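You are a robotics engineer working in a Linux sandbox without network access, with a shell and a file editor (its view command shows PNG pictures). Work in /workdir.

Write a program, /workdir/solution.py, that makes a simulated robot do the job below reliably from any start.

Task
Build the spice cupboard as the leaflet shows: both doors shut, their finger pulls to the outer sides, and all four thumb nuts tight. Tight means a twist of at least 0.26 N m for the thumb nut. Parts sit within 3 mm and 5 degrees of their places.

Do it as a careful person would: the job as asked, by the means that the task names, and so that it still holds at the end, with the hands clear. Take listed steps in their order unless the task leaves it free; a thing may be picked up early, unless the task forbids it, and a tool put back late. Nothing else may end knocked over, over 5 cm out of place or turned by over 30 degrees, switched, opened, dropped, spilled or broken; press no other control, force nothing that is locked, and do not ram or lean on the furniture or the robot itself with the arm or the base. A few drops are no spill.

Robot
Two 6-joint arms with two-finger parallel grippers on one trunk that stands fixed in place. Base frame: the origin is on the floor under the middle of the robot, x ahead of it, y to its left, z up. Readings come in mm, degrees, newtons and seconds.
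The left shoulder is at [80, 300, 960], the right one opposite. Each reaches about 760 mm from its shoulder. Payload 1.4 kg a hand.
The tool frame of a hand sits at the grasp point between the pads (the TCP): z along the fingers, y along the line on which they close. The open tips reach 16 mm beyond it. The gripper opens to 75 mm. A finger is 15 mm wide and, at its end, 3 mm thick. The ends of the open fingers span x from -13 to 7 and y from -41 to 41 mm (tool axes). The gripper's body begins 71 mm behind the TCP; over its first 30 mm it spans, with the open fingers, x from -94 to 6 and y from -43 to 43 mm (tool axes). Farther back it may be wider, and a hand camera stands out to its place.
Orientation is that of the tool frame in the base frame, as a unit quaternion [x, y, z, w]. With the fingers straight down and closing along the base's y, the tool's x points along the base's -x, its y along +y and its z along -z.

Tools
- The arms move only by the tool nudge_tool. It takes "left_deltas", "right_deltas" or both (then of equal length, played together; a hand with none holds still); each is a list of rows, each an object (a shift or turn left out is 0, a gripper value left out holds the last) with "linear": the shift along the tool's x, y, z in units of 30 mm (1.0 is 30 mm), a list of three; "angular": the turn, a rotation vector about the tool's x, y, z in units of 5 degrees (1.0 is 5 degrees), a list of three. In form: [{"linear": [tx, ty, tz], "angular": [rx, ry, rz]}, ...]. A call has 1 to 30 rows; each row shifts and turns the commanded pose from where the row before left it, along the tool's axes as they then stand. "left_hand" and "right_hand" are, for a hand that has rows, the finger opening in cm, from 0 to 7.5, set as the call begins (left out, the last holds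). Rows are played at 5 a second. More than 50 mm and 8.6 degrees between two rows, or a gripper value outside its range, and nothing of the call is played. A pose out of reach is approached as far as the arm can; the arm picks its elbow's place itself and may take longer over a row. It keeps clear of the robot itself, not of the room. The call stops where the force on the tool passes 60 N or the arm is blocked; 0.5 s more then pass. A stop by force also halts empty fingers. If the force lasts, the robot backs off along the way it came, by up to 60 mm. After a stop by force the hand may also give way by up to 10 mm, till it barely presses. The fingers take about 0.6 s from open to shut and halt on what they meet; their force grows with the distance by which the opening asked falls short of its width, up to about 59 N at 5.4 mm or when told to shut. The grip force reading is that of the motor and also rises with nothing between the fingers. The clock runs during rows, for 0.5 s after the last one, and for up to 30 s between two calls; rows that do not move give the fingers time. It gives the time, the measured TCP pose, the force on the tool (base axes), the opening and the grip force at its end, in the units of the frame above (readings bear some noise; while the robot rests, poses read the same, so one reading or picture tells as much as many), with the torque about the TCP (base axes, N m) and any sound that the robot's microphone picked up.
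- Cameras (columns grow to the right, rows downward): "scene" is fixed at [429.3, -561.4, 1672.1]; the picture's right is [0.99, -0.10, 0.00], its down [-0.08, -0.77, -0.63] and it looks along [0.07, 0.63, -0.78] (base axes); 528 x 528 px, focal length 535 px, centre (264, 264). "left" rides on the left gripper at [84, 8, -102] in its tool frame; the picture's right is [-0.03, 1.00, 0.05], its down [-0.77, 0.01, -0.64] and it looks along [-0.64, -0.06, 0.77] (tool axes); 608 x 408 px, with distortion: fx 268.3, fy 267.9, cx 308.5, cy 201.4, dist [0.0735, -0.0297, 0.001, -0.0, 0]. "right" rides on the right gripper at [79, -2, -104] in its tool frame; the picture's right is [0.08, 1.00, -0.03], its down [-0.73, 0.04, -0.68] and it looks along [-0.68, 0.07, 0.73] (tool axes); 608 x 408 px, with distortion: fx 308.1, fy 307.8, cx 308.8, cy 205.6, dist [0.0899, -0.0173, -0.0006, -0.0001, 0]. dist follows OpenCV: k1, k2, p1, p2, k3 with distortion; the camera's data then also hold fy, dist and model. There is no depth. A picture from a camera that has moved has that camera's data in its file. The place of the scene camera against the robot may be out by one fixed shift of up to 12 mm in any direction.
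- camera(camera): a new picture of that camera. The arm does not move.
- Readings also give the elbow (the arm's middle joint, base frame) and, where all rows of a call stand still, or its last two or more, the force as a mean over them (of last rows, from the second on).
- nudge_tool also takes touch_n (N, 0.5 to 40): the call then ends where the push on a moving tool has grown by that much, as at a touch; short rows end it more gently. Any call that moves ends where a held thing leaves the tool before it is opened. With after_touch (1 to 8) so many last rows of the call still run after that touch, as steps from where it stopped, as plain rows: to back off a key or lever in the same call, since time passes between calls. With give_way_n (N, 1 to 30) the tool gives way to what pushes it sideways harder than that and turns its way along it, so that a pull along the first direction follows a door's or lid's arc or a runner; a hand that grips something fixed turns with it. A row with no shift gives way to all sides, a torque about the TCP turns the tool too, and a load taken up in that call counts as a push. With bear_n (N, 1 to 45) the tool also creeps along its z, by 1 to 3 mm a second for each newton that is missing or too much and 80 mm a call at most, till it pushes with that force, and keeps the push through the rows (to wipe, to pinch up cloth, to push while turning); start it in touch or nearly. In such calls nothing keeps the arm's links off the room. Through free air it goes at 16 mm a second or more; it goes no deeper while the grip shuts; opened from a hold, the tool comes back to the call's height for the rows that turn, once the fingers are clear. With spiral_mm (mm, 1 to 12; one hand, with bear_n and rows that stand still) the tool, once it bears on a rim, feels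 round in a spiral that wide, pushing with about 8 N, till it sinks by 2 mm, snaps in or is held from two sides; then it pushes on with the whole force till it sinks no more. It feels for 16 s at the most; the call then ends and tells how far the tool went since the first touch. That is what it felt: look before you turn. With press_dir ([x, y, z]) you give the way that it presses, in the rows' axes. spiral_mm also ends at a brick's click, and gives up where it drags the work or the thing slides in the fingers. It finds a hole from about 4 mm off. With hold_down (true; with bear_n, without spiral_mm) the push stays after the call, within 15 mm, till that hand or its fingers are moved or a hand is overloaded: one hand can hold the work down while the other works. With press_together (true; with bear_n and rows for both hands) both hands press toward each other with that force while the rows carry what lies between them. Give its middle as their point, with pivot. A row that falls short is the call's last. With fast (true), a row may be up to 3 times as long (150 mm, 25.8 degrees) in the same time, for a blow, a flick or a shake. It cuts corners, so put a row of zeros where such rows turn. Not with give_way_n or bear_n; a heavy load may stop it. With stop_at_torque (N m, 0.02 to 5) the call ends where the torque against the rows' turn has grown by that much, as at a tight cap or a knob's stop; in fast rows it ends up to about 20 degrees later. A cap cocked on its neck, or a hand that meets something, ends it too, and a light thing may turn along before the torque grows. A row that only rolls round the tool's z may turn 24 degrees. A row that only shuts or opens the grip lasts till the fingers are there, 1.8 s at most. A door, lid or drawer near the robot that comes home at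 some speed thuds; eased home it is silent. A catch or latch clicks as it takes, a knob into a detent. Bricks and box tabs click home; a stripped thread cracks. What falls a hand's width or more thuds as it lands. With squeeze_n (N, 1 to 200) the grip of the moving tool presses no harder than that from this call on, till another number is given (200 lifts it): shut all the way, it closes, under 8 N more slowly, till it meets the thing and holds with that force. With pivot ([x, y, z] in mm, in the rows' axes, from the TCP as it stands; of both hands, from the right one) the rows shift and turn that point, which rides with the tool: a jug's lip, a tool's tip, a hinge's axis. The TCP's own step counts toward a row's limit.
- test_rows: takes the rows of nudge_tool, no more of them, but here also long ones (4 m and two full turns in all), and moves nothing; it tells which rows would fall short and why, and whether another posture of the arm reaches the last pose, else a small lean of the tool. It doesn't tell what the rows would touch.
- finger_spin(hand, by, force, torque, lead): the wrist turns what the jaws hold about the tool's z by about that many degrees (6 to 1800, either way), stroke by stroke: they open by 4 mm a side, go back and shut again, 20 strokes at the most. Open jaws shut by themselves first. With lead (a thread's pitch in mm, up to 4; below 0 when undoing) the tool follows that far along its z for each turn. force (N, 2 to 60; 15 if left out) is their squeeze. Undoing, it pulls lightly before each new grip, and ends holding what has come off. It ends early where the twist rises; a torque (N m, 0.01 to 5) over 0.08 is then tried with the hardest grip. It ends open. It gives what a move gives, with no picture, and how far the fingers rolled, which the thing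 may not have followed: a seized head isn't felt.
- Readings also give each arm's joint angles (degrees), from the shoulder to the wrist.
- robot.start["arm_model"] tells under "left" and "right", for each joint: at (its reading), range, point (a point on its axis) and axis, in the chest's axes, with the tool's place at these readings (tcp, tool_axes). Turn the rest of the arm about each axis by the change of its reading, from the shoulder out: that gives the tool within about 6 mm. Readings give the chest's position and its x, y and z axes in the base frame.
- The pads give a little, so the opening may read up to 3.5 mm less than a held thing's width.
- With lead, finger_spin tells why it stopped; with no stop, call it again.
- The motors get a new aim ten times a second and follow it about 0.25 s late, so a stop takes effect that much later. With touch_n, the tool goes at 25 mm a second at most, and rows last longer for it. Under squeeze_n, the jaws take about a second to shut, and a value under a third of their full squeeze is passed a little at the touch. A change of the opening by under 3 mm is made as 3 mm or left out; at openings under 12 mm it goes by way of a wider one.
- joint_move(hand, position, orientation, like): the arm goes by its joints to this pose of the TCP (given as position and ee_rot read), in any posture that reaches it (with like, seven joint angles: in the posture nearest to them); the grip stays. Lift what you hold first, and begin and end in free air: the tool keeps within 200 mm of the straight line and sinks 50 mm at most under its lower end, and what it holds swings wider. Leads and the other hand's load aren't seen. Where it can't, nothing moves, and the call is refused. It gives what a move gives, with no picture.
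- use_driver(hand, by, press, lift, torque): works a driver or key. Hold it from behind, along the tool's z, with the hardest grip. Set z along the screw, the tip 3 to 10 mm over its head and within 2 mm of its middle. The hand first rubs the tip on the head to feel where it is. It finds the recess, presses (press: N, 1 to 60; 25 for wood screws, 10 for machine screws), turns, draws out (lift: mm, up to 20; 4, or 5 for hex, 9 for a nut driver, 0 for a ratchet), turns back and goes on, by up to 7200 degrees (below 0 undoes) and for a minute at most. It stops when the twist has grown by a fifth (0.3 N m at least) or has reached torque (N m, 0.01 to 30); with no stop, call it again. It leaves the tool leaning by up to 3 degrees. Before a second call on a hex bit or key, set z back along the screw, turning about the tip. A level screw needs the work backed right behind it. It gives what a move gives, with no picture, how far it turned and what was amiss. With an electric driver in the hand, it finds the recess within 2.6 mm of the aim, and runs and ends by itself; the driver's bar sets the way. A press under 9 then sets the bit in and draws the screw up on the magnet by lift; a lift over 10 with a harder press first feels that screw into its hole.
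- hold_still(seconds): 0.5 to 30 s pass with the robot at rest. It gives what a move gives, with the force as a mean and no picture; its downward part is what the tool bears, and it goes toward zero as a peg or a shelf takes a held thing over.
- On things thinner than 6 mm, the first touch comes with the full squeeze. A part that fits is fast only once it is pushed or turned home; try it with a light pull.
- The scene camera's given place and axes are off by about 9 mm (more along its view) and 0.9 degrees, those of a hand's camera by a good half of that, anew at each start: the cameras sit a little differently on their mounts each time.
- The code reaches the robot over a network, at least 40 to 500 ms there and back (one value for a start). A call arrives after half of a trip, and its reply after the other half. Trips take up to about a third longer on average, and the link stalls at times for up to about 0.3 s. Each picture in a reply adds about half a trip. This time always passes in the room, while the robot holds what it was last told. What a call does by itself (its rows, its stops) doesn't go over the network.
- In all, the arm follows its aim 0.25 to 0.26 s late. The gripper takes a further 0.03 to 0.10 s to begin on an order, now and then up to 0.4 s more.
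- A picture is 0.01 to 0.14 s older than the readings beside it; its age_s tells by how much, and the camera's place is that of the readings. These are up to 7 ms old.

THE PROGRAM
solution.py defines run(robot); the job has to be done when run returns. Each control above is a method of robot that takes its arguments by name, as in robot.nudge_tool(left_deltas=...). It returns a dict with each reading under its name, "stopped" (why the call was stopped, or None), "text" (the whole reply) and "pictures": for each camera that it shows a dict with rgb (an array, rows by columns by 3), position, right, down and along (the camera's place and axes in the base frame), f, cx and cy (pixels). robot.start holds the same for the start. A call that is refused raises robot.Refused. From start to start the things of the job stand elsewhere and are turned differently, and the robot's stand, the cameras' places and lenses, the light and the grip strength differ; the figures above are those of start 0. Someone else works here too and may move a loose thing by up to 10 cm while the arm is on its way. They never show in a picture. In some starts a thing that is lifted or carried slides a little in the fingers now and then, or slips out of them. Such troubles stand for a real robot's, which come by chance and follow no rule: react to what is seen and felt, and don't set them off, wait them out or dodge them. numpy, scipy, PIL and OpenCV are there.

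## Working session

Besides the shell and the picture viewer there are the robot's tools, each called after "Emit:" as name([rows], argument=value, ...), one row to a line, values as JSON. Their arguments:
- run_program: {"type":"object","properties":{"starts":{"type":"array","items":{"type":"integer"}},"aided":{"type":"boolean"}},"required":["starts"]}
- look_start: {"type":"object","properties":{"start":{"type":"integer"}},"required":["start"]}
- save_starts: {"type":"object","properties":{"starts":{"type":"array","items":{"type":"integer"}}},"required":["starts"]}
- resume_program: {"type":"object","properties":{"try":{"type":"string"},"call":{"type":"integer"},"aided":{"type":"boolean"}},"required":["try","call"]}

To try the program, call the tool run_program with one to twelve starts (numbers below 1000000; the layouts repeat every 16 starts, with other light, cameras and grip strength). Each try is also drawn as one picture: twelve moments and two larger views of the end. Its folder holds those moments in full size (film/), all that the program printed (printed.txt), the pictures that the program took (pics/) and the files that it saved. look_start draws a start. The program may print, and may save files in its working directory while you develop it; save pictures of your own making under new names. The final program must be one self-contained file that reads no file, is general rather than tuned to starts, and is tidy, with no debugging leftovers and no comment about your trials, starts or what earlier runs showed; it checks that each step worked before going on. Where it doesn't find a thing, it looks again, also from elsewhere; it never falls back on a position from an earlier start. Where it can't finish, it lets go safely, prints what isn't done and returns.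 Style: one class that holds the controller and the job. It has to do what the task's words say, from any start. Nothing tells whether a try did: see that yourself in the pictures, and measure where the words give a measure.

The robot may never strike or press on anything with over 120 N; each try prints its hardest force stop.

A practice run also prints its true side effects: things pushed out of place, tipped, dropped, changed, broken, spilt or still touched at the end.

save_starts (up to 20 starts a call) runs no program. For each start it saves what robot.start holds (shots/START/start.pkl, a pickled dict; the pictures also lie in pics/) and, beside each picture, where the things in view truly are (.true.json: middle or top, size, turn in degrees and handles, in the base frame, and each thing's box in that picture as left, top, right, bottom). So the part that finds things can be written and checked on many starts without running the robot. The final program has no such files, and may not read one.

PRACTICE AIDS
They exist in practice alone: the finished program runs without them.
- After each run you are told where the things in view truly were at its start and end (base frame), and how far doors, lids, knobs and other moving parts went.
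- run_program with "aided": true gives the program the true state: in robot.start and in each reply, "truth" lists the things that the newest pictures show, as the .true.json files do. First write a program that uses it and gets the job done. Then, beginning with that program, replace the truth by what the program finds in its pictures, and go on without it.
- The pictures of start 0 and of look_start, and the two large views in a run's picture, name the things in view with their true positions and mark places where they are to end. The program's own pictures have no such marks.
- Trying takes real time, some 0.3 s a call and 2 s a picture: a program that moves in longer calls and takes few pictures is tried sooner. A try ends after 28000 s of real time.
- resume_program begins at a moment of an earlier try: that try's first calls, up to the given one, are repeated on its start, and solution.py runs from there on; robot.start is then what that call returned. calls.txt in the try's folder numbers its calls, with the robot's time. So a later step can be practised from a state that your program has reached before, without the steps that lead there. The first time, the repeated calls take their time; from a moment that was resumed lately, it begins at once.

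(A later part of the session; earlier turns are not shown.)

```bash
cd /workdir && cat src/50_job*
```

```text
    # ------------------------------------------------------------ handling

    def make_way(self, hand, tools):
        """Announces where a hand will go, and has the other arm leave if it is too near."""
        for arm in self.arms.values():
            arm.ahead = []
        ahead = np.array([self.within_reach(hand, tool) for tool in tools])
        if self.clearance(hand, ahead, 40, self.other_arm(hand), self.arms[hand].load, 40.0).min() < 35:
            self.park(OTHER[hand])
        self.arms[hand].ahead = list(ahead)

    def lowest(self, part):
        return min(tips[:, 2].min() for _, tips in self.blocks(part))

    def take(self, hand, part, k, lean=0.0):
        """Shuts the fingers on a part that rests somewhere or that the other hand holds."""
        arm, g = self.arms[hand], self.grasps(part)
        _, opening, bite = self.leaning(part, k, lean)

        def tool(back):
            return self.leaning(part, k, lean)[0] @ shift(0, 0, -back)

        self.travel(hand, self.within_reach(hand, tool(70)), opening)
        if self.look(hand, part) is False:
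            self.miss(part, "is not seen where it should be")
        for back in (32, 0):
            self.settle(hand, shift(0, 0, 5 * abs(lean)) @ tool(back), within=1.5, tries=3)
            if self.look(hand, part) is False:
                self.let_go(hand, opening)
                self.miss(part, "has moved away")
        self.settle(hand, tool(0), within=1.0, tries=3)
        off = six_of(inverse(self.where(hand)) @ tool(0)) * (1, 0, 1, 0, 1, 0)
        if abs(lean) > 10 * DEG:
            self.glide(hand, [shift(0, 0, -12 * abs(lean)) @ tool(0)], shake=True)
        self.grip(hand, 0, rest=3, squeeze_n=200)
        self.say('gripped', arm.opening, g.width[k], off)
        if not max(0.7, g.width[k] - 4) < arm.opening < g.width[k] + 3 + 12 * abs(lean):
            self.let_go(hand, max(opening, arm.opening + 10))
            self.miss(part, "did not come between the fingers")
        arm.load, arm.firm, self.arms[OTHER[hand]].load = part, g.fits[k], None
        self.attach(part, hand, shift(0, 0, 0.7 * (g.depth[k] - bite)) @ motion(off) @ inverse(g.tools[k]), np.zeros(6))
        self.doubt(part, np.array((1, 0.3, 1, 0.7, 1.5, 0.7)) * (1 + 4 * abs(lean)))

    def miss(self, part, what):
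        """Gives up a step, and marks a loose part to be looked for."""
        if not part.placed and not self.in_hand(part):
            self.strays.append(part)
        raise RuntimeError(f"the {part.kind} {what}")

    def let_go(self, hand, opening):
        """Opens the fingers and draws them off by the clearest straight way."""
        self.arms[hand].load = None
        self.grip(hand, opening, rest=2)
        T, slants = self.where(hand), spread(80, 10) * DEG
        steps = np.linspace(6, 60, 10)
        tools = T @ shift(np.outer(np.sin(slants), steps), 0, -np.outer(np.cos(slants), steps))
        q, room = self.reach(hand, tools)
        gap = self.clearance(hand, q.reshape(-1, 6), opening, self.obstacles() + self.other_arm(hand)).reshape(room.shape)
        merit = gap.clip(None, 2).sum(1) + 0.3 * gap[:, -1] + room.clip(None, 0).sum(1) / DEG - np.abs(slants)
        self.drive(hand, q[merit.argmax()])
        self.arms[hand].ahead = []

    def lift(self, hand, rise):
        self.glide(hand, [shift(0, 0, rise) @ self.where(hand)], stride=8)

    def grab(self, plan):
        self.say('PLAN', plan.part.kind, plan.hand, plan.cost, plan.k, plan.lean / DEG)
        if plan.cost == np.inf:
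            self.miss(plan.part, "is out of reach")
        self.make_way(plan.hand, self.leaning(plan.part, plan.k, plan.lean)[0] @ shift(0, 0, (-70, 0)))
        if not plan.part.placed:
            self.doubt(plan.part, (2, 2, 0.5, 0.3, 0.3, 1))
        self.take(plan.hand, plan.part, plan.k, plan.lean)

    def pick_up(self, plan):
        rested = self.lowest(plan.part)
        self.grab(plan)
        self.lift(plan.hand, 34 + max(0, rested - self.lowest(plan.part)))

    def hand_over(self, giver, costs):
        """Passes a load into the other hand, by the cheapest grasp for which the arms can meet."""
        part, opening = self.arms[giver].load, self.arms[giver].opening + 10
        for k in sorted(np.flatnonzero(costs < np.inf), key=costs.item)[:20]:
            q = self.meeting(giver, k)
            if q is not None:
                self.make_way(giver, [forward(giver, q)])
                self.travel(giver, q)
                self.arms[giver].ahead, planned = [], self.held(giver)
                self.size_up(OTHER[giver], part, self.grasps(part).foot[[k], :3, 3], 1.5)
                self.say('PASS', k, costs[k], self.slid(giver, planned))
                if self.slid(giver, planned) < 6:
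                    self.take(OTHER[giver], part, k)
                    self.let_go(giver, opening)
                return
        raise RuntimeError(f"the {part.kind} cannot be passed to the other hand")

    def slid(self, hand, held):
        """How far the load has been seen to move in the fingers since it was held so."""
        points = FITS[self.arms[hand].load.kind].points
        return np.linalg.norm(carry(held @ inverse(self.held(hand)), points) - points, axis=1).max()

    def on_bench(self, part, poses):
        """In which of these poses a part lies among the other things, where there is sure to be bench."""
        tips = box_corners(part.shape.bounds * self.scale)
        inner = carry(poses, (tips + tips.mean(0)) / 2)[..., :2]
        return (inner @ self.bench_edges[:, :2].T + self.bench_edges[:, 2]).max((1, 2)) < 0

    def resting_places(self, hand, part, held, opening, onto=None, keep_free=()):
        """Tool poses that lay a part on a free spot of the bench or of a loose board; the roomiest first."""
        spots = box((-18, 30), 70, np.pi) if onto else box((220, 720), 650, np.pi)
        x, y, yaw = self.rng.uniform(*spots, (4000 if onto else 30000, 3)).T
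        rests = turn(1, self.rng.choice((-0.5, 0.5), len(x)) * np.pi * (part.kind in RACK_PLAY))
        low = carry(rests, box_corners(part.shape.bounds * self.scale))[..., 2].min(1)
        poses = self.where(onto or "bench") @ shift(x, y, BOARD * self.scale * bool(onto) + 3 - low) @ turn(2, yaw) @ rests
        poses, around = poses[self.on_bench(part, poses)], self.obstacles(part, onto)[1:] + list(keep_free)
        poses = poses[self.reach(hand, poses @ held)[1] > 3 * DEG]
        poses = poses[self.gap(self.body_beads(part), poses, self.obstacles(part)) > 1]
        q = backward(hand, poses @ held)
        gap = np.minimum(self.gap(self.body_beads(part), poses, around), self.clearance(hand, q, opening + 14, around))
        gap[self.clearance(hand, q, opening + 14, self.obstacles(part)) < 2] = 0
        self.say('SET DOWN', hand, len(gap), (gap > 4).sum(), gap.max(initial=0))
        return poses[sorted(np.flatnonzero(gap > 4), key=lambda k: effort(q[k], UPRIGHT) / 100 - gap[k])] @ held

    def set_down(self, hand, onto=None, keep_free=()):
        arm = self.arms[hand]
        for tool in self.resting_places(hand, arm.load, self.held(hand), arm.opening, onto, keep_free)[:5]:
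            self.make_way(hand, [tool])
            if self.travel(hand, self.within_reach(hand, shift(0, 0, 32) @ tool), insist=False):
                for height in (5, -3):
                    self.settle(hand, shift(0, 0, height) @ tool, within=1.5, tries=2)
                self.attach(arm.load, onto or "bench", inverse(self.where(onto or "bench")) @ self.where(arm.load), np.full(6, 2.0))
                return self.let_go(hand, arm.opening + 10)
        raise RuntimeError(f"there is no room to lay the {arm.load.kind} down")

    def lane(self, part, ignored=()):
        """Shifts that slide a far part toward the nearer shoulder, as far as there is room."""
        spot, T, balls = self.middle(part), self.where(part), self.body_beads(part)
        out, lanes = (spot - shoulder(nearer_hand(spot)))[:2], []
        for angle in np.arctan2(*out[::-1]) + spread(30, 10) * DEG:
            pulls = np.outer(np.arange(0, 300, 10), (-np.cos(angle), -np.sin(angle)))
            far, lane = np.linalg.norm(out + pulls, axis=1), shift(*pulls.T, 0)
            gap = self.gap(balls, lane @ T, self.obstacles(part, *ignored)[1:])
            count = max(1, np.cumprod((far > HANDY) & (gap >= min(10, gap[0])) & self.on_bench(part, lane @ T)).sum())
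            lanes.append((far[count - 1] + 4 * count, lane[:count]))
        return min(lanes, key=lambda option: option[0])[1]

    def drag(self, part, lane):
        """Presses the shut fingertips on a part and slides it along the lane."""
        T, hand, leans = self.where(part), nearer_hand(self.middle(part)), np.arange(30, 70, 6) * DEG
        top = T @ shift(0, 0, part.shape.bulk[0, 1, 2] * self.scale + 3) @ turn(2, np.pi * (T[:3, 0] @ lane[-1, :3, 3] > 0))
        ways = []
        for askew, roll in itertools.product(spread(45, 15) * DEG, (np.pi / 2, -np.pi / 2)):
            tools = lane[:, None] @ top @ turn(2, askew) @ turn(1, -leans) @ turn(2, roll) @ FINGERS_DOWN @ shift(0, 0, -16)
            tried = shift(0, 0, (0, 35)) @ tools.reshape(-1, 1, 4, 4)
            cost = self.strain(hand, tried, np.zeros(len(tried)), self.obstacles(part)).reshape(len(lane), -1) + leans ** 2 + askew ** 2
            count = np.cumprod(cost.min(1) < np.inf).sum()
            ways.append((cost.min(1)[:count].sum() - 9 * count, tools[np.arange(count), cost.argmin(1)[:count]]))
        tools = min(ways, key=lambda way: way[0])[1]
        self.say('DRAG', lane[-1, :3, 3], np.arccos(-tools[:, 2, 2]) / DEG)
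        if len(tools) > 1:
            self.make_way(hand, tools)
            self.travel(hand, self.within_reach(hand, shift(0, 0, 35) @ tools[0]), 0)
            if self.look(hand, part) is not False:
                tools = self.where(part) @ inverse(T) @ tools
                self.settle(hand, shift(0, 0, 5) @ tools[0], within=2.0, tries=3)
                self.glide(hand, shift(0, 0, -12) @ tools, stride=7, tremble=0.4)
                self.lift(hand, 50)
                part.pose = lane[len(tools) - 1] @ part.pose
        self.refind(part)

    def lay_away(self, part, onto, keep_free):
        """Moves a loose part out of the way, with the hand that has more room for it. Tells whether it could."""
        g, options = self.grasps(part), [(0, None)]
        for hand in SIDE:
            plan = self.best_pick([part], {hand: g.cost, OTHER[hand]: g.cost + np.inf})
            if plan.sure:
                options.append((len(self.resting_places(hand, part, g.tools[plan.k], g.width[plan.k], onto, keep_free)), plan))
        plan = max(options, key=lambda option: option[0])[1]
        if plan:
            self.pick_up(plan)
            self.set_down(plan.hand, onto, keep_free)
        return bool(plan)

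    def make_room(self, part, onward):
        """Drags a far part nearer, or first lays away what is in the way. Tells whether there was anything to do."""
        others = [body for body in self.bodies if self.state(body) == "loose" and body is not part]
        lane, pose = self.lane(part), part.pose
        part.pose = lane[-1] @ pose
        enough, part.pose = self.best_pick([part], onward).sure, pose
        needed = [block(box(45, 25, 5) + part.shape.bounds * self.scale, T) for T in self.lane(part, others) @ self.where(part)]
        for other in sorted(others, key=lambda body: body.parent is not part) * (not enough):
            board = next((body for body in others if body.kind == "shelf" and other.kind != "shelf"), None)
            if self.gap(self.body_beads(other), self.where(other)[None], needed)[0] < 0 and self.lay_away(other, board, needed):
                return True
        if len(lane) > 1:
            self.drag(part, lane)
        return len(lane) > 1

    def fetch(self, kind, place):
        """Has a part of this kind in a hand. Gives what each grasp of it costs from there to its place."""
        for hand, arm in self.arms.items():
            if arm.load and arm.load.kind != kind:
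                self.set_down(hand)
        onward = self.prospects(self.spares(kind)[0], place)
        if not any(arm.load for arm in self.arms.values()):
            for left in range(4, -1, -1):
                plan = self.best_pick(self.spares(kind), onward)
                if plan.sure or plan.part.parent != "bench" or not (left and self.make_room(plan.part, onward)):
                    break
            self.pick_up(plan)
        return onward

    # ------------------------------------------------------------ fitting

    def station(self, way, height):
        """Where a part is to be at this height over its place. A door goes in ajar."""
        return self.raised(way.part, way.place, height, way.lean) @ shift(0, -DOOR_AJAR * (way.part.kind == "door"), 0)

    def offsets(self, part, pose):
        """How far the engaging points of a part are from where this pose has them, along the base's axes."""
        points = FITS[part.kind].points * self.scale
        return (carry(self.where(part), points) - carry(pose, points)) @ self.where(self.base)[:3, :3]

    def height(self, way):
        return self.offsets(way.part, self.station(way, 0))[:, 2].max()

    def enter(self, hand, way):
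        """Brings the load over its place and tries it in a few times. If it stays out, it is lifted clear again."""
        part, other, door = way.part, OTHER[hand], way.part.kind == "door"
        entry, points = (FITS[part.kind].entry - way.place[2, 3]) * self.scale, FITS[part.kind].points * self.scale
        clear = entry if door else (ROD_TOP - way.place[2, 3]) * self.scale

        def tool(height):
            return self.station(way, height) @ self.held(hand)

        above = shift(*-45 * self.where(self.base)[:3, 0]) @ tool(clear + 14) if door else tool(clear + 26)
        self.make_way(hand, [above, tool(entry), tool((entry + way.end) / 2), tool(way.end), tool(way.end) @ shift(0, 0, -60)])
        self.travel(hand, self.within_reach(hand, above))
        planned = self.held(hand)
        self.look(hand)
        if self.size_up(other, part, points, 0.8) is False or self.slid(hand, planned) > 6:
            self.say('NOTE slid %.0f' % self.slid(hand, planned))
            return False
        planned = self.held(hand)
        self.settle(hand, self.station(way, clear + 7), part, points, within=2.0, tries=3)
        for attempt in range(6):
            aside = shift(0.5 * ((attempt + 1) // 2) * (-1) ** attempt, self.rng.normal(0, 0.2 * attempt), 0)
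            hover = self.station(way, entry + 3.5) @ aside
            self.settle(hand, hover, part, points, within=1.5, tries=1)
            self.look(hand)
            seen = self.look(other, part) if attempt % 2 else self.size_up(other, part, points, 0.5)
            if seen is False or self.slid(hand, planned) > 4:
                self.say('NOTE hover', seen, '%.0f' % self.slid(hand, planned))
                break
            self.settle(hand, self.station(way, entry + 3.5) @ aside, part, points, within=0.9, tries=4)
            self.report(hand, part, way.place, 'hover')
            self.glide(hand, [self.station(way, entry - 9) @ aside @ self.held(hand)], stride=2.5, tremble=0.5, shake=True)
            seen = self.height(way) < entry - 2.5 and self.look(other, part) is not False
            self.report(hand, part, way.place, 'ENTRY %d %.1f' % (attempt, entry - self.height(way)))
            astray = np.abs(self.offsets(part, self.station(way, 0))[:, :2 - door]).max()
            if seen and self.height(way) < entry - 4 and astray < 3:
                return True
            self.lift(hand, entry + 6 - self.height(way))
        self.lift(hand, clear + 26 - self.offsets(part, self.station(way, 0))[:, 2].min())
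        return False

    def feel(self, hand, goal, radius):
        """Presses the load toward a pose while it circles and turns a little, so that it finds its way."""
        lever = max(35.0, np.abs(FITS[self.arms[hand].load.kind].points).max())
        t, phase = np.linspace(0, 1, 46), self.rng.uniform(0, 2 * np.pi, 2)
        r = radius * np.minimum(t / 0.7, 1) * np.minimum((1 - t) / 0.1, 1)
        poses = goal @ shift(r * np.cos(20 * t + phase[0]), r * np.sin(20 * t + phase[0]), 0)
        poses = poses @ turn(2, r / lever * np.sin(31 * t + phase[1]))
        self.drive(hand, backward(hand, poses @ self.held(hand)), tremble=0.7, shake=True)

    def shut(self, hand, way):
        """Slides the held door into its post, leaning it toward the middle of the slot."""
        home = self.raised(way.part, way.place, 0)
        for share in (0.6, 1.2, 0.2, 1.8):
            inward = shift(*self.where(self.base)[:3, 0] * -share * (way.place[0, 3] + ROD_X))
            self.glide(hand, inward @ home @ shift(0, (-DOOR_AJAR, 6), -1) @ self.held(hand), stride=2, tremble=0.6, shake=True)
            self.look(OTHER[hand], way.part)
            self.say('NOTE shut', '%.1f' % self.offsets(way.part, home)[0, 1])
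            if (inverse(home) @ self.where(way.part))[1, 3] > -2:
                return

    def lower(self, hand, way):
        """Takes an engaged load down to its place and lets go."""
        part, home = way.part, way.end == 0
        self.glide(hand, [self.station(way, way.end - 4 * home) @ self.held(hand)], stride=7, tremble=0.5, shake=True)
        for radius in (2.0, 3.0, 4.0):
            self.say('HEIGHT', self.height(way), way.end)
            if self.height(way) < way.end + (1.3 if home and part.kind == "post" else 4.5):
                break
            self.say('NOTE feel %.0f' % (self.height(way) - way.end))
            self.feel(hand, self.station(way, way.end - 3 * radius * home), radius)
        if part.kind == "door":
            self.shut(hand, way)
        self.report(hand, part, way.place, 'down')
        self.glide(hand, [self.where(hand)])
        self.seat(part, way.place)
        self.let_go(hand, self.arms[hand].opening + 8)

    def seat(self, part, place):
        """Expects a part at its place."""
        part.placed = True
        spreads = (0.5, 2.5, 1, 0.3, 2, 0.5) if part.kind == "door" else (0.5, 0.5, 1.5, 0.5, 0.7, 1)
        self.attach(part, self.base, self.sized(place), spreads)

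    def mount(self, kind, place):
        """Gets one part of this kind to its place, and gives that part."""
        onward = self.fetch(kind, place)
        for rounds in range(9):
            hand, arm = next(item for item in self.arms.items() if item[1].load)
            part, way = arm.load, self.best_fit(hand, place)
            costs = np.where(self.passable(part, hand, [self.held(hand)], [arm.opening])[0], onward[OTHER[hand]], np.inf)
            self.say('WAY', hand, way.cost, way.lean / DEG, way.end, costs.min())
            if way.cost < np.inf and way.cost + 20 * (not arm.firm) < costs.min() + PASS_COST + rounds / 2:
                self.redraw(part, way.twin)
                if self.enter(hand, way):
                    self.lower(hand, way)
                    return part
            else:
                self.hand_over(hand, costs)
        raise RuntimeError(f"the {kind} does not go in")

    def misfit(self, part, place):
        """How far a fitted part is seen to be from its place, as a share of what is allowed."""
        points, views = (FITS[part.kind].points + UP * part.shape.bounds[1] * 0.7) * self.scale, []
        for moving in (False, True, True):
            for hand in SIDE:
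                self.seat(part, place)
                self.watch(hand, part, points) if moving else self.look(hand, part)
                views += self.fixed(self.views[-1:])
            self.seat(part, place)
            seen = self.follow(views, part)
            off = np.abs(self.offsets(part, self.raised(part, place, 0)).mean(0) / SEAT_LIMITS).max() if seen else np.inf
            self.report('left', part, place, 'SEAT %s %.2f' % (seen, self.unsure(part, points)))
            sure = self.P[part.index[2], part.index[2]] < 0.6 ** 2 and self.unsure(part, points) < 0.7
            if off < 1 and sure and self.match(views, [part]).quality > 0.72:
                break
        return off

    def check_seat(self, part, place):
        """Sees that a part sits right; if it does not, takes it again and works it home."""
        for left in (2, 1, 0):
            off = self.misfit(part, place)
            self.say('MISFIT', part.kind, off)
            if off == np.inf:
                part.placed = False
                self.miss(part, "has not stayed at its place")
            if off < (1.0 if left and part.kind != "nut" else 1.6):
                return
            if left:
                plan = self.best_pick([part])
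                self.grab(plan)
                self.lower(plan.hand, Record(part=part, place=place, lean=0.0, end=0.0))
        raise RuntimeError(f"the {part.kind} does not sit right")

    # ------------------------------------------------------------ screwing

    def stroke(self, nut, seat):
        """The hand and the tool poses for the longest clockwise stroke about a nut's seat."""
        g, options, obstacles = self.grasps(nut), [], self.obstacles(nut)
        around = shift(*seat) @ turn(2, -np.arange(0, 720, 7.5) * DEG)
        for hand, k in itertools.product(SIDE, np.flatnonzero(g.fits[:len(HOLDS["nut"])])):
            tools = around @ g.tools[k]
            free = self.strain(hand, tools[:, None], np.full(len(tools), g.width[k] + 10), obstacles, -0.7) < np.inf
            for first, end in np.flatnonzero(np.diff(np.r_[0, free, 0])).reshape(-1, 2):
                spare = max(0, end - first - 25) // 2
                options.append((min(end - first, 25) / (1 + g.cost[k]), hand, tools[first + spare:end - spare]))
        if max((len(option[2]) for option in options), default=0) < 3:
            raise RuntimeError("there is no room to turn a nut")
        return max(options, key=lambda option: option[0])[1:]

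    def twist(self, hand, seat):
        """The torque on a hand about the upright through a seat."""
        lever = (self.where(hand)[:3, 3] - seat) / 1000
        return (self.reply[hand + "_ft_torque"] + np.cross(lever, self.reply[hand + "_ft_force"]))[2]

    def tighten(self, hand, seat, sweep):
        """Turns a nut on in small steps with the hardest grip. Gives the greatest twist that it took."""
        self.grip(hand, 0, rest=2, squeeze_n=200)
        start, most = self.where(hand), 0.0
        for angle in np.arange(2.5, min(sweep, 50), 2.5):
            self.glide(hand, [shift(*seat) @ turn(2, -angle * DEG) @ shift(*-seat) @ start])
            most = max(most, self.twist(hand, seat))
            self.say('TWIST', angle, heading(self.where(hand) @ inverse(start)) / DEG, self.reply[hand + "_ft_torque"], self.reply[hand + "_ft_force"], self.twist(hand, seat))
            if most > TIGHT or angle > 17 and most < 0.22:
                break
        self.glide(hand, [self.where(hand)])
        return most

    def screw(self, nut, place):
        """Runs a nut down stroke by stroke with a light grip, and tightens it."""
        seat = self.raised(nut, place, -THREAD * self.scale)[:3, 3]
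        hand, tools = self.stroke(nut, seat + 1.5 * UP)
        width, sweep = self.grasps(nut).width[0], 7.5 * (len(tools) - 1)
        self.say('SCREW', hand, sweep, np.arccos(-tools[0][2, 2]) / DEG)
        self.make_way(hand, np.r_[tools[::3], tools[-1:], tools[:1] @ shift(0, 0, -50)])
        self.travel(hand, self.within_reach(hand, tools[0] @ shift(0, 0, -45)), width + 10)
        for back in (32, 19):
            self.look(hand, nut)
            self.settle(hand, tools[0] @ shift(0, 0, -back), within=1.5, tries=3)
        there, twists_met = self.settle(hand, tools[0], within=1.0, tries=3) < 4, []
        for turned in np.arange(sweep, (THREAD + 6) * 360 * there, sweep) / 360:
            self.grip(hand, 0, squeeze_n=12)
            if self.arms[hand].opening < width - 6:
                break
            free = self.drive(hand, backward(hand, shift(0, 0, -2) @ tools)) and self.twist(hand, seat) < 0.15
            self.say('STROKE', self.arms[hand].opening, self.reply[hand + "_ft_torque"], self.reply[hand + "_ft_force"], six_of(inverse(tools[-1]) @ self.where(hand)) / [1, 1, 1, DEG, DEG, DEG])
            self.grip(hand, width + 10)
            self.drive(hand, backward(hand, tools[::-1]))
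            self.settle(hand, tools[0], within=3.5, tries=1)
            if turned > THREAD + (0.8 if free else -0.8):
                self.settle(hand, tools[0], within=1.2, tries=2)
                twists_met.append(self.tighten(hand, seat, sweep))
                self.say('NOTE tight %.1f %.2f' % (turned, twists_met[-1]))
                if max(twists_met) > (TIGHT if len(twists_met) < 3 else TIGHT_ENOUGH):
                    self.seat(nut, shift(0, 0, -THREAD) @ place)
                    return self.let_go(hand, width + 10)
                self.grip(hand, width + 10)
                self.glide(hand, tools[:1])
        self.let_go(hand, width + 10)
        raise RuntimeError("a nut does not get tight")

    # ------------------------------------------------------------ the job

    def spares(self, kind):
        """The loose parts of a kind; looks for one if none is known."""
        return [body for body in self.bodies if body.kind == kind and not body.placed] or [self.search_for(kind)]

    def persist(self, action, *arguments):
        """Tries something again where it goes wrong, after looking for what has gone astray."""
        for left in range(4, -1, -1):
            try:
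                while self.strays:
                    self.refind(self.strays.pop())
                return action(*arguments)
            except (RuntimeError, self.robot.Refused) as trouble:
                self.say('TROUBLE', trouble)
                if not left:
                    raise

    def install(self, step):
        if not (step.part and step.part.placed):
            step.part = self.mount(step.kind, step.place)
        self.check_seat(step.part, step.place)

    def carry_out(self, step):
        self.persist(self.install, step)
        if step.kind == "nut":
            self.checkpoint('nut on')
            self.persist(self.screw, step.part, step.place)
        step.done = True

    def withdraw(self):
        """Lays down what is still held, and takes the hands away from the work."""
        for hand in sorted(SIDE, key=lambda hand: bool(self.arms[hand].load)):
            try:
                if self.arms[hand].load:
                    self.set_down(hand)
                self.park(hand)
            except (RuntimeError, self.robot.Refused) as trouble:
                print(f"The {hand} hand stays where it is: {trouble}.")

    def build(self):
        try:
            self.survey()
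            for step in self.steps:
                self.carry_out(step)
            for step in self.steps:
                if step.kind == "door" and self.misfit(step.part, step.place) > 1.3:
                    step.done = False
        except (RuntimeError, self.robot.Refused) as trouble:
            print(f"Stopped: {trouble}.")
        self.withdraw()
        left = [step.kind for step in self.steps if not step.done]
        print("Not done: " + ", ".join(left) + "." if left else "The cupboard is built.")


def run(robot):
    CupboardBuilder(robot).build()
```

```bash
cd /workdir && cat src/40_plan.py && sed -n 85,393p src/25_find.py
```

```text
    # ------------------------------------------------------------ planning

    @staticmethod
    def twins(part):
        """The turns that leave a part the same."""
        n = SYMMETRY.get(part.kind, 1)
        return turn(2, np.arange(n) * 2 * np.pi / n)

    def grasps(self, part):
        """All ways to hold a part, and which pairs of them let the left hand pass it to the right."""
        if part.kind not in self.holds:
            twins = self.twins(part)
            holds = HOLDS[part.kind] * len(twins)
            g = self.holds[part.kind] = Record(**{key: np.array([h[key] for h in holds]) for key in holds[0]})
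            g.foot = twins.repeat(len(holds) // len(twins), 0) @ self.sized(g.foot)
            g.tools, g.width, g.depth = g.foot @ g.rest, g.width * self.scale, g.depth * self.scale
            g.pairs = self.passable(part, "left", g.tools, g.width)
        return self.holds[part.kind]

    def strain(self, hand, tools, openings, obstacles, slack=0.0):
        """A cost for each row of tool poses that grows near joint limits and obstacles; infinite beyond."""
        q, room = self.reach(hand, tools)
        room = room.min(1) + slack * DEG
        gap = np.where(room > 0, 5.0, -1.0)
        for k, opening in itertools.product(range(tools.shape[1]), np.unique(openings)):
            rows = np.flatnonzero((gap > 0) & (openings == opening))
            gap[rows] = np.minimum(gap[rows], slack + self.clearance(hand, q[rows, k], opening, obstacles, most=5.0))
        return np.where(gap > 0, (1 - room / (12 * DEG)).clip(0) + 0.8 * (1 - gap / 5) + 0.5 * q[:, 0, 0] ** 4, np.inf)

    @staticmethod
    def leans(limit):
        return sorted(spread(limit, 6) * DEG, key=abs)

    def leaning(self, part, k, lean):
        """For grasps with leaning fingers: the tool's pose, its opening, and how much of the edge it gets."""
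        g, side = self.grasps(part), np.copysign(1, lean)
        near = 6 * max(0, 1 - abs(lean) / (45 * DEG))
        opening = g.width[k] * np.cos(lean) + g.depth[k] * abs(np.sin(lean)) + near + 6
        slanted = shift(side * g.width[k] / 2, 0, 0) @ turn(1, lean) @ shift(side * (near - opening / 2), 0, 0)
        return (self.where(part) @ g.foot[k] @ slanted @ g.rest[k], opening,
                g.depth[k] * np.cos(lean) - g.width[k] * abs(np.sin(lean)))

    def picks(self, hand, part, wanted):
        """For each wanted grasp: the cost of taking the part with it, and how far the fingers must lean."""
        g, obstacles = self.grasps(part), self.obstacles(part)
        if part.kind != "track":
            obstacles += [(planes + (0, 0, 0, 2), tips) for planes, tips in self.blocks(part)]
        cost, leans = np.full(len(wanted), np.inf), np.zeros(len(wanted))
        for lean in self.leans(g.lean.max()):
            rows = np.flatnonzero(wanted & (cost > 12 * lean ** 2) & (abs(lean) / DEG < g.lean + 1))
            tools, openings, bite = self.leaning(part, rows, lean)
            tools = shift(0, 0, min(2.0, 7 * abs(lean))) @ tools
            way = np.stack([tools, tools @ shift(0, 0, -20), tools @ shift(0, 0, -45), shift(0, 0, 26) @ tools], 1)
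            new = self.strain(hand, way, openings, obstacles) + 12 * lean ** 2 + 15 / bite - 15 / g.depth[rows]
            better = new < cost[rows]
            cost[rows[better]], leans[rows[better]] = new[better], lean
        return cost, leans

    def raised(self, part, place, height, lean=0.0):
        """The part's pose so far over its place, leaning about the edge that is then the lowest."""
        edge = self.sized(shift(part.shape.bounds[int(lean > 0), 0], 0, 0))
        centred = shift(-edge[0, 3] * (1 - np.cos(lean)) * (part.kind != "shelf"), 0, height)
        return self.where(self.base) @ self.sized(place) @ centred @ edge @ turn(1, lean) @ inverse(edge)

    def placings(self, hand, part, place, tools, widths, slack=0.0):
        """For each grasp: the cost of fitting the part with it, the lean, and the height of letting go."""
        fit = FITS[part.kind]
        entry = (fit.entry - place[2, 3]) * self.scale
        heights = np.r_[entry + 8, np.linspace(max(entry - 8, 0), 0, 2 + int(entry / 14))]
        cost, leans, ends = np.full(len(tools), np.inf), np.zeros(len(tools)), np.zeros(len(tools))
        obstacles = self.obstacles(part)
        stations = shift(0, (0, -DOOR_AJAR)[:1 + (part.kind == "door")], 0)
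        for lean in self.leans(fit.lean):
            rows, worst = np.flatnonzero(cost > abs(lean) * fit.lean_cost), np.zeros(len(cost))
            for height in heights[:2 if lean and "plank" in part.kind else None]:
                way = self.raised(part, place, height, lean) @ stations @ tools[rows, None]
                worst[rows] = np.maximum(worst[rows], self.strain(hand, way, widths[rows] + 7, obstacles, slack))
                rows = rows[worst[rows] < np.inf]
                if height < entry and height <= fit.slide * self.scale + 0.5:
                    new = worst[rows] + abs(lean) * fit.lean_cost + height / 25 + (height / 70) ** 2
                    better = new < cost[rows]
                    cost[rows[better]], leans[rows[better]], ends[rows[better]] = new[better], lean, height
        return cost, leans, ends

    def prospects(self, part, place):
        """For each hand and grasp, the cost of getting the part to its place, passing it on where that helps."""
        g, onward = self.grasps(part), {}
        for hand in SIDE:
            cost = np.full(len(g.cost), np.inf)
            cost[g.fits] = self.placings(hand, part, place, g.tools[g.fits], g.width[g.fits])[0]
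            onward[hand] = g.cost + np.resize(cost.reshape(len(self.twins(part)), -1).min(0), len(cost))
        for hand, pairs in 3 * [("left", g.pairs), ("right", g.pairs.T)]:
            onward[hand] = np.minimum(onward[hand], np.where(pairs, onward[OTHER[hand]], np.inf).min(1) + PASS_COST + g.cost / 2)
        return onward

    def best_pick(self, parts, onward=None):
        """The cheapest way to take one of these parts, given what each grasp costs from then on."""
        options, onward = [], onward or dict.fromkeys(SIDE, self.grasps(parts[0]).cost)
        for hand, part in itertools.product(SIDE, parts):
            picking, leans = self.picks(hand, part, onward[hand] < np.inf)
            x, y, _ = self.middle(part)
            total = picking + onward[hand] + abs(y) / 1000 - x / 50 * (part.kind == "long plank")
            k = total.argmin()
            sure = total[k] < np.inf and self.leaning(part, k, leans[k])[2] > 5 and all(b.parent is not part for b in self.bodies)
            options.append(Record(cost=total[k], hand=hand, part=part, k=k, lean=leans[k], sure=sure))
        return min(options, key=lambda option: option.cost + 10 * (not option.sure))

    def best_fit(self, hand, place):
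        """How a hand best fits its load, held as it is."""
        part, twins = self.arms[hand].load, self.twins(self.arms[hand].load)
        cost, leans, ends = self.placings(hand, part, place, twins @ self.held(hand), np.full(len(twins), self.arms[hand].opening), 1.5)
        k = cost.argmin()
        return Record(part=part, place=place, cost=cost[k], twin=twins[k], lean=leans[k], end=ends[k])

    def held(self, hand):
        """The tool's pose as seen from its load."""
        return inverse(self.where(self.arms[hand].load)) @ self.where(hand)

    def meeting_poses(self, part, count):
        """Poses of a part in the free air between the arms."""
        x, y, z, yaw, axis, tilt = self.rng.uniform((300, -110, 960, -np.pi, -np.pi, 0), (470, 110, 1140, np.pi, np.pi, 1.5), (count, 6)).T
        return shift(x, y, z) @ turn(2, axis) @ turn(1, tilt) @ turn(2, yaw) @ self.sized(shift(*-part.shape.middle))

    def passable(self, part, giver, tools, widths):
        """For each of the giver's grasps, those with which the other hand can take the part over."""
        g, poses = self.holds[part.kind], self.meeting_poses(part, 1500)
        able = [np.array([joint_room(backward(hand, poses @ tool)) > 10 * DEG for tool in choice], np.float32)
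                for hand, choice in ((giver, tools), (OTHER[giver], g.tools))]
        good = able[0] @ able[1].T > 3
        for width in np.unique(g.width):
            balls = self.hand_beads(OTHER[giver], width + 12)
            good &= (g.width != width) | (self.gap(balls, g.tools, self.blocks(part, np.eye(4)), 1.0) > 0)
            for row, tool, own in zip(good, tools, widths):
                k = np.flatnonzero(row & (g.width == width))
                row[k] = self.gap(balls, inverse(tool) @ g.tools[k], self.hand_blocks(giver, np.eye(4), own + 10), 6.0) > 5
        return good

    def meeting(self, giver, k):
        """The giver's joint angles for passing its load into this grasp, or None."""
        taker, part = OTHER[giver], self.arms[giver].load
        g, poses, obstacles = self.grasps(part), self.meeting_poses(part, 12000), self.obstacles()
        backs = shift(0, 0, (0, -25, -60))
        giving, room = self.reach(giver, poses[:, None] @ self.held(giver) @ backs)
        taking, other_room = self.reach(taker, poses[:, None] @ g.tools[k] @ backs)
        room = np.minimum(room, other_room).min(1)
        cost = effort(giving[:, 0], self.joints(giver)) / 1500 - room.clip(None, 16 * DEG) / (8 * DEG) - poses[:, 2, 2]
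        opening = self.arms[giver].opening + 10
        for i in sorted(np.flatnonzero(room > 2 * DEG), key=cost.item)[:60]:
            if (self.clearance(giver, giving[i], opening, obstacles, part).min() > 15
                    and self.clearance(taker, taking[i], g.width[k] + 12, obstacles).min() > 15
                    and self.clearance(taker, taking[i], g.width[k] + 12, self.arm_blocks(giver, giving[i, 0], opening)).min() > 3):
                return giving[i, 0]
        return None
        out = body.shape.edges[:, :3] - body.shape.middle
        points = carry(self.where("bench") @ pose, (body.shape.middle + out - out.clip(-5, 5)) * self.size_of(body))
        others = [self.solids(other) for other in self.bodies + self.racks if other is not body]
        return bool(others) and (depth_in(np.concatenate(others), points) > 1.0).mean() > 0.03

    def locate(self, body, views, guesses, spreads, tries=5):
        """Fits the body from each of the best distinct guesses; gives the fits, the best first."""
        fold = SYMMETRY.get(body.kind, 1) % 24
        tried, fits = [], []
        for score, guess in guesses:
            if any(np.linalg.norm(guess[:3, 3] - T[:3, 3]) < 0.15 * body.shape.radius + 5
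                   and np.cos(fold * (heading(guess @ inverse(T)))) > 0.8 for T in tried) or self.overlaps(body, guess):
                continue
            tried.append(guess)
            self.attach(body, "bench", guess, spreads)
            fit = self.match(views, [body])
            fit.merit, fit.guess = fit.quality * fit.extent / (fit.extent + 40) + 0.3 * score, guess
            fits += [fit] if fit.extent else []
            if len(tried) == tries:
                break
        return sorted(fits, key=lambda f: -f.merit)

    def take_in(self, kind, views, guesses, spreads, tries=4):
        """Adds a thing to what is known, if the views, each by itself, bear out one of the guesses."""
        body = self.new_body(kind, np.eye(4), spreads)
        self.bodies.append(body)
        best = Record(merit=FOUND, pose=None)
        for fit in self.locate(body, views, guesses, spreads, tries)[:2]:
            self.attach(body, "bench", fit.guess @ motion(fit.x[body.index]), np.minimum(spreads, (1.2, 1.2, 1.2, 0.5, 0.5, 0.4)))
            single = [self.match([e.view], [body]) for e in sorted(fit.outlines, key=lambda e: -e.length.sum())[:6]]
            merit = sum(f.quality * f.extent for f in single) / (100 + sum(f.extent for f in single))
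            self.note(kind, fit.merit, merit, body.pose)
            best = max(best, Record(merit=(merit + fit.merit) / 2, pose=body.pose), key=lambda f: f.merit)
        if best.pose is None:
            self.bodies.remove(body)
            self.x, self.P = self.x[:-6], self.P[:-6, :-6]
            return None
        self.attach(body, "bench", best.pose, np.multiply(spreads, 0.5))
        return body

    def area(self, kind):
        """The bounds on the bench within which things of this kind are laid out."""
        holders = [rack for rack in self.racks if (kind, rack.kind) == ("nut", "post rack")]
        tips = self.blocks(holders[0])[0][1] if holders else carry(self.where(self.base), box_corners(WHOLE_BENCH))
        return np.array([tips.min(0), tips.max(0)])[:, :2]

    def discover(self, kind, views, area=None):
        """Looks for one more thing of this kind in these views."""
        views = self.fixed(views)
        self.erase(views, self.bodies + self.racks)
        name = "full " + kind if kind in SLOTS else kind
        rests, spreads = RESTING.get(kind, RESTING["flat"])
        if area is None:
            rests, area = rests[:1], self.area(kind)
        yaws = np.arange(0, 2 * np.pi / (2 if kind == "post" else SYMMETRY.get(kind, 1)), 6 / SHAPES[kind].radius)
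        guesses = [(score, T) for rest in rests for score, T in self.guesses(name, views, self.sized(rest), area, yaws, 1 + spreads[0])
                   if np.hypot(T[0, 3] - 60, abs(T[1, 3]) - 300) < 810]
        body = self.take_in(name, views, sorted(guesses, key=lambda g: -g[0]), spreads)
        if body and kind in SLOTS:
            self.racks.append(self.bodies.pop())
            body.kind, body.shape = kind, SHAPES[kind]
            parts = [self.new_body(part, self.sized(T), RACK_PLAY[part], body) for part, T in SLOTS[kind]]
            self.bodies += parts
            for part in parts:
                part.slot = body, part.pose
                self.accept(self.match(views, [part]))
        return body

    def find_leaflet(self):
        """The leaflet leans behind the base and has to be kept clear of."""
        foot, views = inverse(self.where("bench")) @ self.where(self.base) @ shift(0, 0, -BASE_TOP), self.fixed(self.views)
        rest, area = shift(0, 0, 2.5) @ turn(1, 30 * DEG), foot[:2, 3] + np.array([[80, -130], [210, 130]])
        self.erase(views, self.bodies + self.racks)
        guesses = {kind: self.guesses(kind, views, rest, area, heading(foot) + spread(18, 1.5) * DEG, 4.0) for kind in LEAFLETS}
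        for kind in sorted(guesses, key=lambda kind: -sum(score for score, _ in guesses[kind][:3]))[:3]:
            if self.take_in(kind, views, guesses[kind], (3, 18, 3, 0.2, 0.3, 1)):
                return self.racks.append(self.bodies.pop())
        self.unseen.append(block(box((-10, 70), 265, (0, 290)), self.where("bench") @ foot @ shift(112, 0, 0) @ rest))

    # ------------------------------------------------------------ looking

    def accept(self, fit):
        good = fit.quality > 0.45 + 8 / (fit.extent + 10)
        if good:
            self.x, self.P = fit.x, fit.P
        return good

    def follow(self, views, part):
        """Fits one part to the views, doubting its pose only as far as they call for.

        Tells whether they bear the part out; None if too little of it shows.
        """
        before, fits = self.P, []
        for spreads, price in [(np.zeros(6), 0)] + DOUBTS[self.state(part)]:
            self.P = before.copy()
            self.doubt(part, spreads)
            fits.append(self.match(views, [part]))
            fits[-1].support -= price
            if fits[-1].quality > 0.85:
                break
        self.P, best = before, max(fits, key=lambda fit: fit.support)
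        self.note_ladder(fits)
        return True if self.accept(best) else False if best.extent > 100 else None

    def match_widely(self, views, bodies, index, spreads):
        """Like match; but if the fit is poor, some unknowns may be further off than was thought."""
        fit, before = self.match(views, bodies), self.P
        if fit.extent < 300 or fit.quality > 0.65:
            return fit
        self.P = before.copy()
        self.loosen(index, spreads)
        wider, self.P = self.match(views, bodies), before
        self.say('WIDER', '%.2f %.2f' % (fit.quality, wider.quality))
        return wider if wider.quality > max(0.65, fit.quality + 0.15) else fit

    def register(self, view, focus=None):
        """Fits the parts at rest to a view, and then follows the part in focus."""
        arm = self.arms.get(view.camera)
        if arm and arm.opening > 2 and not arm.load:
            self.accept(self.match([view], arm.fingers))
        others = [body for body in self.bodies if body is not focus and not self.in_hand(body)]
        view.support = 0.0
        if others:
            fit = self.match_widely([view], others, arm.wobble, 8 * WOBBLE) if arm else self.match([view], others)
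            view.support = fit.support * self.accept(fit)
        seen = focus and self.follow([view], focus)
        view.place = inverse(self.where("bench")) @ self.camera_frame(view)[0]
        return seen

    def look(self, camera, focus=None):
        picture = self.robot.camera(camera=camera)["pictures"][camera]
        if camera in SIDE:
            arm = self.arms[camera]
            arm.q = self.sharpened(camera, arm.q, self.given_pose(picture) @ inverse(arm.camera), 6.0)
        self.lenses[camera] = self.prepare(camera, picture)
        self.views = self.views[1 - self.memory:] + [self.lenses[camera]]
        return self.register(self.views[-1], focus)

    def recalibrate(self):
        """Goes through all views a few more times, the most telling first, and keeps the outcome that fits them best."""
        now, best = self.postures(), Record(support=-np.inf)
        for _ in range(3):
            self.x, self.P = self.x.copy(), np.pad(self.first_doubt / 2, (0, len(self.x) - len(self.first_doubt)))
            for body in self.bodies:
                self.doubt(body, (3, 3, 0.3, 0.1, 0.1, 1) if body is self.base else (2, 2, 0.7, 0.5, 0.5, 1))
            for view in sorted(self.views, key=lambda view: -view.support):
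                for hand, posture in view.arms.items():
                    self.set_posture(hand, *posture)
                    self.loosen(self.arms[hand].wobble, WOBBLE, keep=0.0)
                self.register(view)
            outcome = Record(support=sum(view.support for view in self.views), x=self.x, P=self.P,
                             views=[Record(**vars(view)) for view in self.views])
            best = max(best, outcome, key=lambda result: result.support)
        self.x, self.P, self.views = best.x, best.P, best.views
        for hand, posture in now.items():
            self.set_posture(hand, *posture)
            self.loosen(self.arms[hand].wobble, WOBBLE, keep=0.0)

    def viewpoints(self, hand, target, distance, slopes):
        """Clear postures in which the hand's camera has the target beside its fingers, and where it then is."""
        toward = np.arctan2(*(target - shoulder(hand))[1::-1])
        swing, slope, roll, far = self.rng.uniform((-1.5, slopes[0] * DEG, -1, 0.85), (1.5, slopes[1] * DEG, 1, 1.4), (2500, 4)).T
        sight = shift(*target) @ turn(2, toward + swing) @ turn(1, -slope) @ turn(2, roll) @ shift(0, 0, far * distance)
        q, room = self.reach(hand, sight @ turn(1, 24 * DEG) @ FINGERS_DOWN @ shift(*-self.lens_pose(hand)[:3, 3]))
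        keep = np.flatnonzero(room > 3 * DEG)[:250]
        keep = keep[self.clearance(hand, q[keep], AJAR, self.obstacles() + self.other_arm(hand)) > 20]
        return q[keep], sight[keep, :3, 3]

    def look_over(self, hand, target, distance=370.0, focus=None):
        """Looks down on a spot from a side from which it has not been seen lately."""
        for slopes in ((10, 45), (45, 65)):
            q, eyes = self.viewpoints(hand, target, distance * (1 + slopes[0] / 200), slopes)
            if len(q):
                earlier = carry(self.where("bench"), [view.place[:3, 3] for view in self.views])
                novelty = np.linalg.norm(eyes[:, None] - earlier, axis=2).min(1).clip(0, 0.35 * distance)
                costs = 0.15 * effort(q, self.joints(hand)) + 0.3 * np.linalg.norm(eyes - target, axis=1) - novelty
                return self.look_from(hand, q, costs, focus)
        return False

    def look_from(self, hand, postures, costs, focus):
        """Looks from the cheapest of these postures that the arm can get to."""
        there = any(self.travel(hand, q, AJAR, False) for q in postures[np.argsort(costs)[:3]])
        return self.look(hand, focus) if there else None

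    def offset_terms(self, part, points):
        """How the unknowns move these points of a part against the base."""
        (T, J), base = self.frame(part), self.frame(self.base)[1]
        return np.concatenate([np.diag([1, 1, 0.5]) @ twists(shift(*-p))[:3] @ (J - base) for p in carry(T, points)])

    def watch(self, hand, part, points):
        """Brings a hand's camera to where it tells most about these points of a part, and looks."""
        terms, now = self.offset_terms(part, points), self.postures()[hand]
        spots = carry(self.where(part), points)
        postures = np.concatenate([self.viewpoints(hand, spot, distance, (20, 95))[0][:12]
                                   for spot, distance in ((spots.mean(0), 230), (spots[0], 210), (spots[-1], 210), (spots.mean(0), 330))])

        def doubt_left(q):
            self.set_posture(hand, q - self.joint_error(hand, q), AJAR, now[2])
            view = Record(**{**vars(self.lenses[hand]), "arms": self.postures()})
            shown = self.visible(view, [part] + [body for body in self.bodies if body.placed and body is not part])
            if not shown:
                return np.inf
            e = self.outline(view, shown)
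            H = (e.normal[:, None] @ e.A)[:, 0]
            return np.sqrt(np.trace(terms @ self.narrowed(H, 2 * e.share)[1] @ terms.T) / len(points))

        self.loosen(self.arms[hand].wobble, WOBBLE, keep=0.0)
        costs = [doubt_left(q) * (2000 + effort(q, now[0]) + effort(q, UPRIGHT)) for q in postures]
        self.set_posture(hand, *now)
        return self.look_from(hand, postures, costs, part)

    def unsure(self, part, points):
        terms = self.offset_terms(part, points)
        return np.sqrt(np.diag(terms @ self.P @ terms.T).max())

    def size_up(self, hand, part, points, within):
        """Watches the other hand's load from as many sides as it takes to know these points of it."""
        for _ in range(4):
            seen = self.watch(hand, part, points)
            if seen is False:
                self.doubt(part, SLIP)
            elif seen and self.unsure(part, points) < within:
                break
            within *= 1.3
        return seen

    def park(self, hand, insist=True):
        tool = shift(215, 400 * SIDE[hand], 1030) @ turn(2, 30 * DEG * SIDE[hand]) @ turn(1, -15 * DEG) @ FINGERS_DOWN
        goal = backward(hand, tool)
        if effort(goal, self.joints(hand)) > 30 and not self.arms[hand].load:
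            self.travel(hand, goal, insist=insist)

    def find_base(self):
        """Finds the base with its rods while the arms' errors are still unknown."""
        self.base = self.new_body("base", np.eye(4), np.zeros(6))
        self.base.placed = True
        for y, swing, hand in [(y, swing, hand) for y, swing in ((200, -12), (120, -30), (330, 10)) for hand in SIDE]:
            tool = shift(340, y * SIDE[hand], 1020) @ turn(2, swing * DEG * SIDE[hand]) @ turn(1, -10 * DEG) @ FINGERS_DOWN
            self.travel(hand, self.reach(hand, tool)[0], AJAR)
            self.look(hand)
            views = self.views[-1:]
            eye = (inverse(self.where("bench")) @ self.camera_frame(views[0])[0])[:3, 3]
            guesses = [g for z in np.linspace(-50, 50, 5) + BASE_TOP for g in self.guesses(
                "base", views, shift(0, 0, z), np.array([[380, -200], [750, 400]]), np.arange(-36, 37, 4) * DEG, 6)[:30]]
            for _, T in guesses:
                T[:3, 3] = eye + (T[:3, 3] - eye) * (BASE_TOP - eye[2]) / (T[2, 3] - eye[2])
            self.bodies = [self.base]
            fits = self.locate(self.base, views, sorted(guesses, key=lambda g: -g[0]), (25, 25, 0.3, 0.1, 0.1, 4))
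            if fits and fits[0].merit > 0.66 and self.accept(fits[0]):
                self.base.pose = fits[0].guess
                return hand
            self.bodies = []
            self.park(hand)
        raise RuntimeError("the base was not found")

    def survey(self):
        """Finds everything, and measures the arms' errors against the base."""
        self.unseen = [block(box((200, 1500), 1500, (0, 945)), np.eye(4)), block(box((680, 1500), 1500, (0, 1000)), np.eye(4))]
        for hand in SIDE:
            self.look(hand)
            self.park(hand)
        first = self.find_base()
        for hand in (first, OTHER[first]):
            for x, y in SURVEY_SPOTS[hand]:
                self.look_over(hand, carry(self.where(self.base), [(x, y, 0)])[0])
            self.park(hand)
        self.look("scene")
        self.unseen = [block(box(700, (-1500, -570), (-30, 110)), self.where(self.base))]
        self.recalibrate()
        missing = [kind for kind in (*SLOTS, "shelf") if not self.discover(kind, self.views)]
        self.recalibrate()
        self.find_leaflet()
        missing = [kind for kind in missing + ["top", "rail", "track"] if not self.discover(kind, self.views)]
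        for _ in range(4):
            self.discover("nut", self.views)
        for kind in missing:
            self.search_for(kind)
        self.memory = 8
        footprints = [tips[:, :2] for body in self.bodies + self.racks if body.kind not in LEAFLETS for _, tips in self.blocks(body)]
        self.bench_edges = ConvexHull(np.concatenate(footprints)).equations

    def look_around(self, spot):
        """Three new views of a spot on the bench."""
        self.park(OTHER[nearer_hand(spot)])
        for _ in range(3):
            self.look_over(nearer_hand(spot), np.r_[spot[:2], self.bench], 300.0)
        return self.fixed(self.views[-3:])

    def search_for(self, kind, near=None):
        """Looks for a thing from new places: first around a spot, then all over the bench."""
        spots = carry(self.where(self.base), [(x, y, 0) for x, y in sorted(SEARCH_SPOTS, key=lambda p: -p[1] * LIES.get(kind, 0))])
        for spot in [near] * (near is not None) + [self.area(kind).mean(0)] * (kind == "nut") + list(spots):
            body = self.discover(kind, self.look_around(spot), spot[:2] + np.array([[-210], [210]]))
            if body:
                return body
        raise RuntimeError(f"no {kind} was found")

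    def refind(self, part):
        """Finds a part again that is not where it was: in its rack, which may have moved, or else on the bench."""
        spot = self.middle(part)
        if part.slot and np.linalg.norm(spot - self.middle(rack := part.slot[0])) < 250:
            self.attach(part, *part.slot, RACK_PLAY[part.kind])
            views, racked = self.look_around(self.middle(part)), [body for body in self.bodies if body.parent is rack]
            for far in (1, 4):
                self.accept(self.match_widely(views, racked + [rack], rack.index, np.array([10, 10, 0, 0, 0, 3 * DEG]) * far))
            if self.follow(views, part) and self.match(views, [part]).quality > 0.65:
                return
        self.bodies.remove(part)
        self.search_for(part.kind, spot)
```

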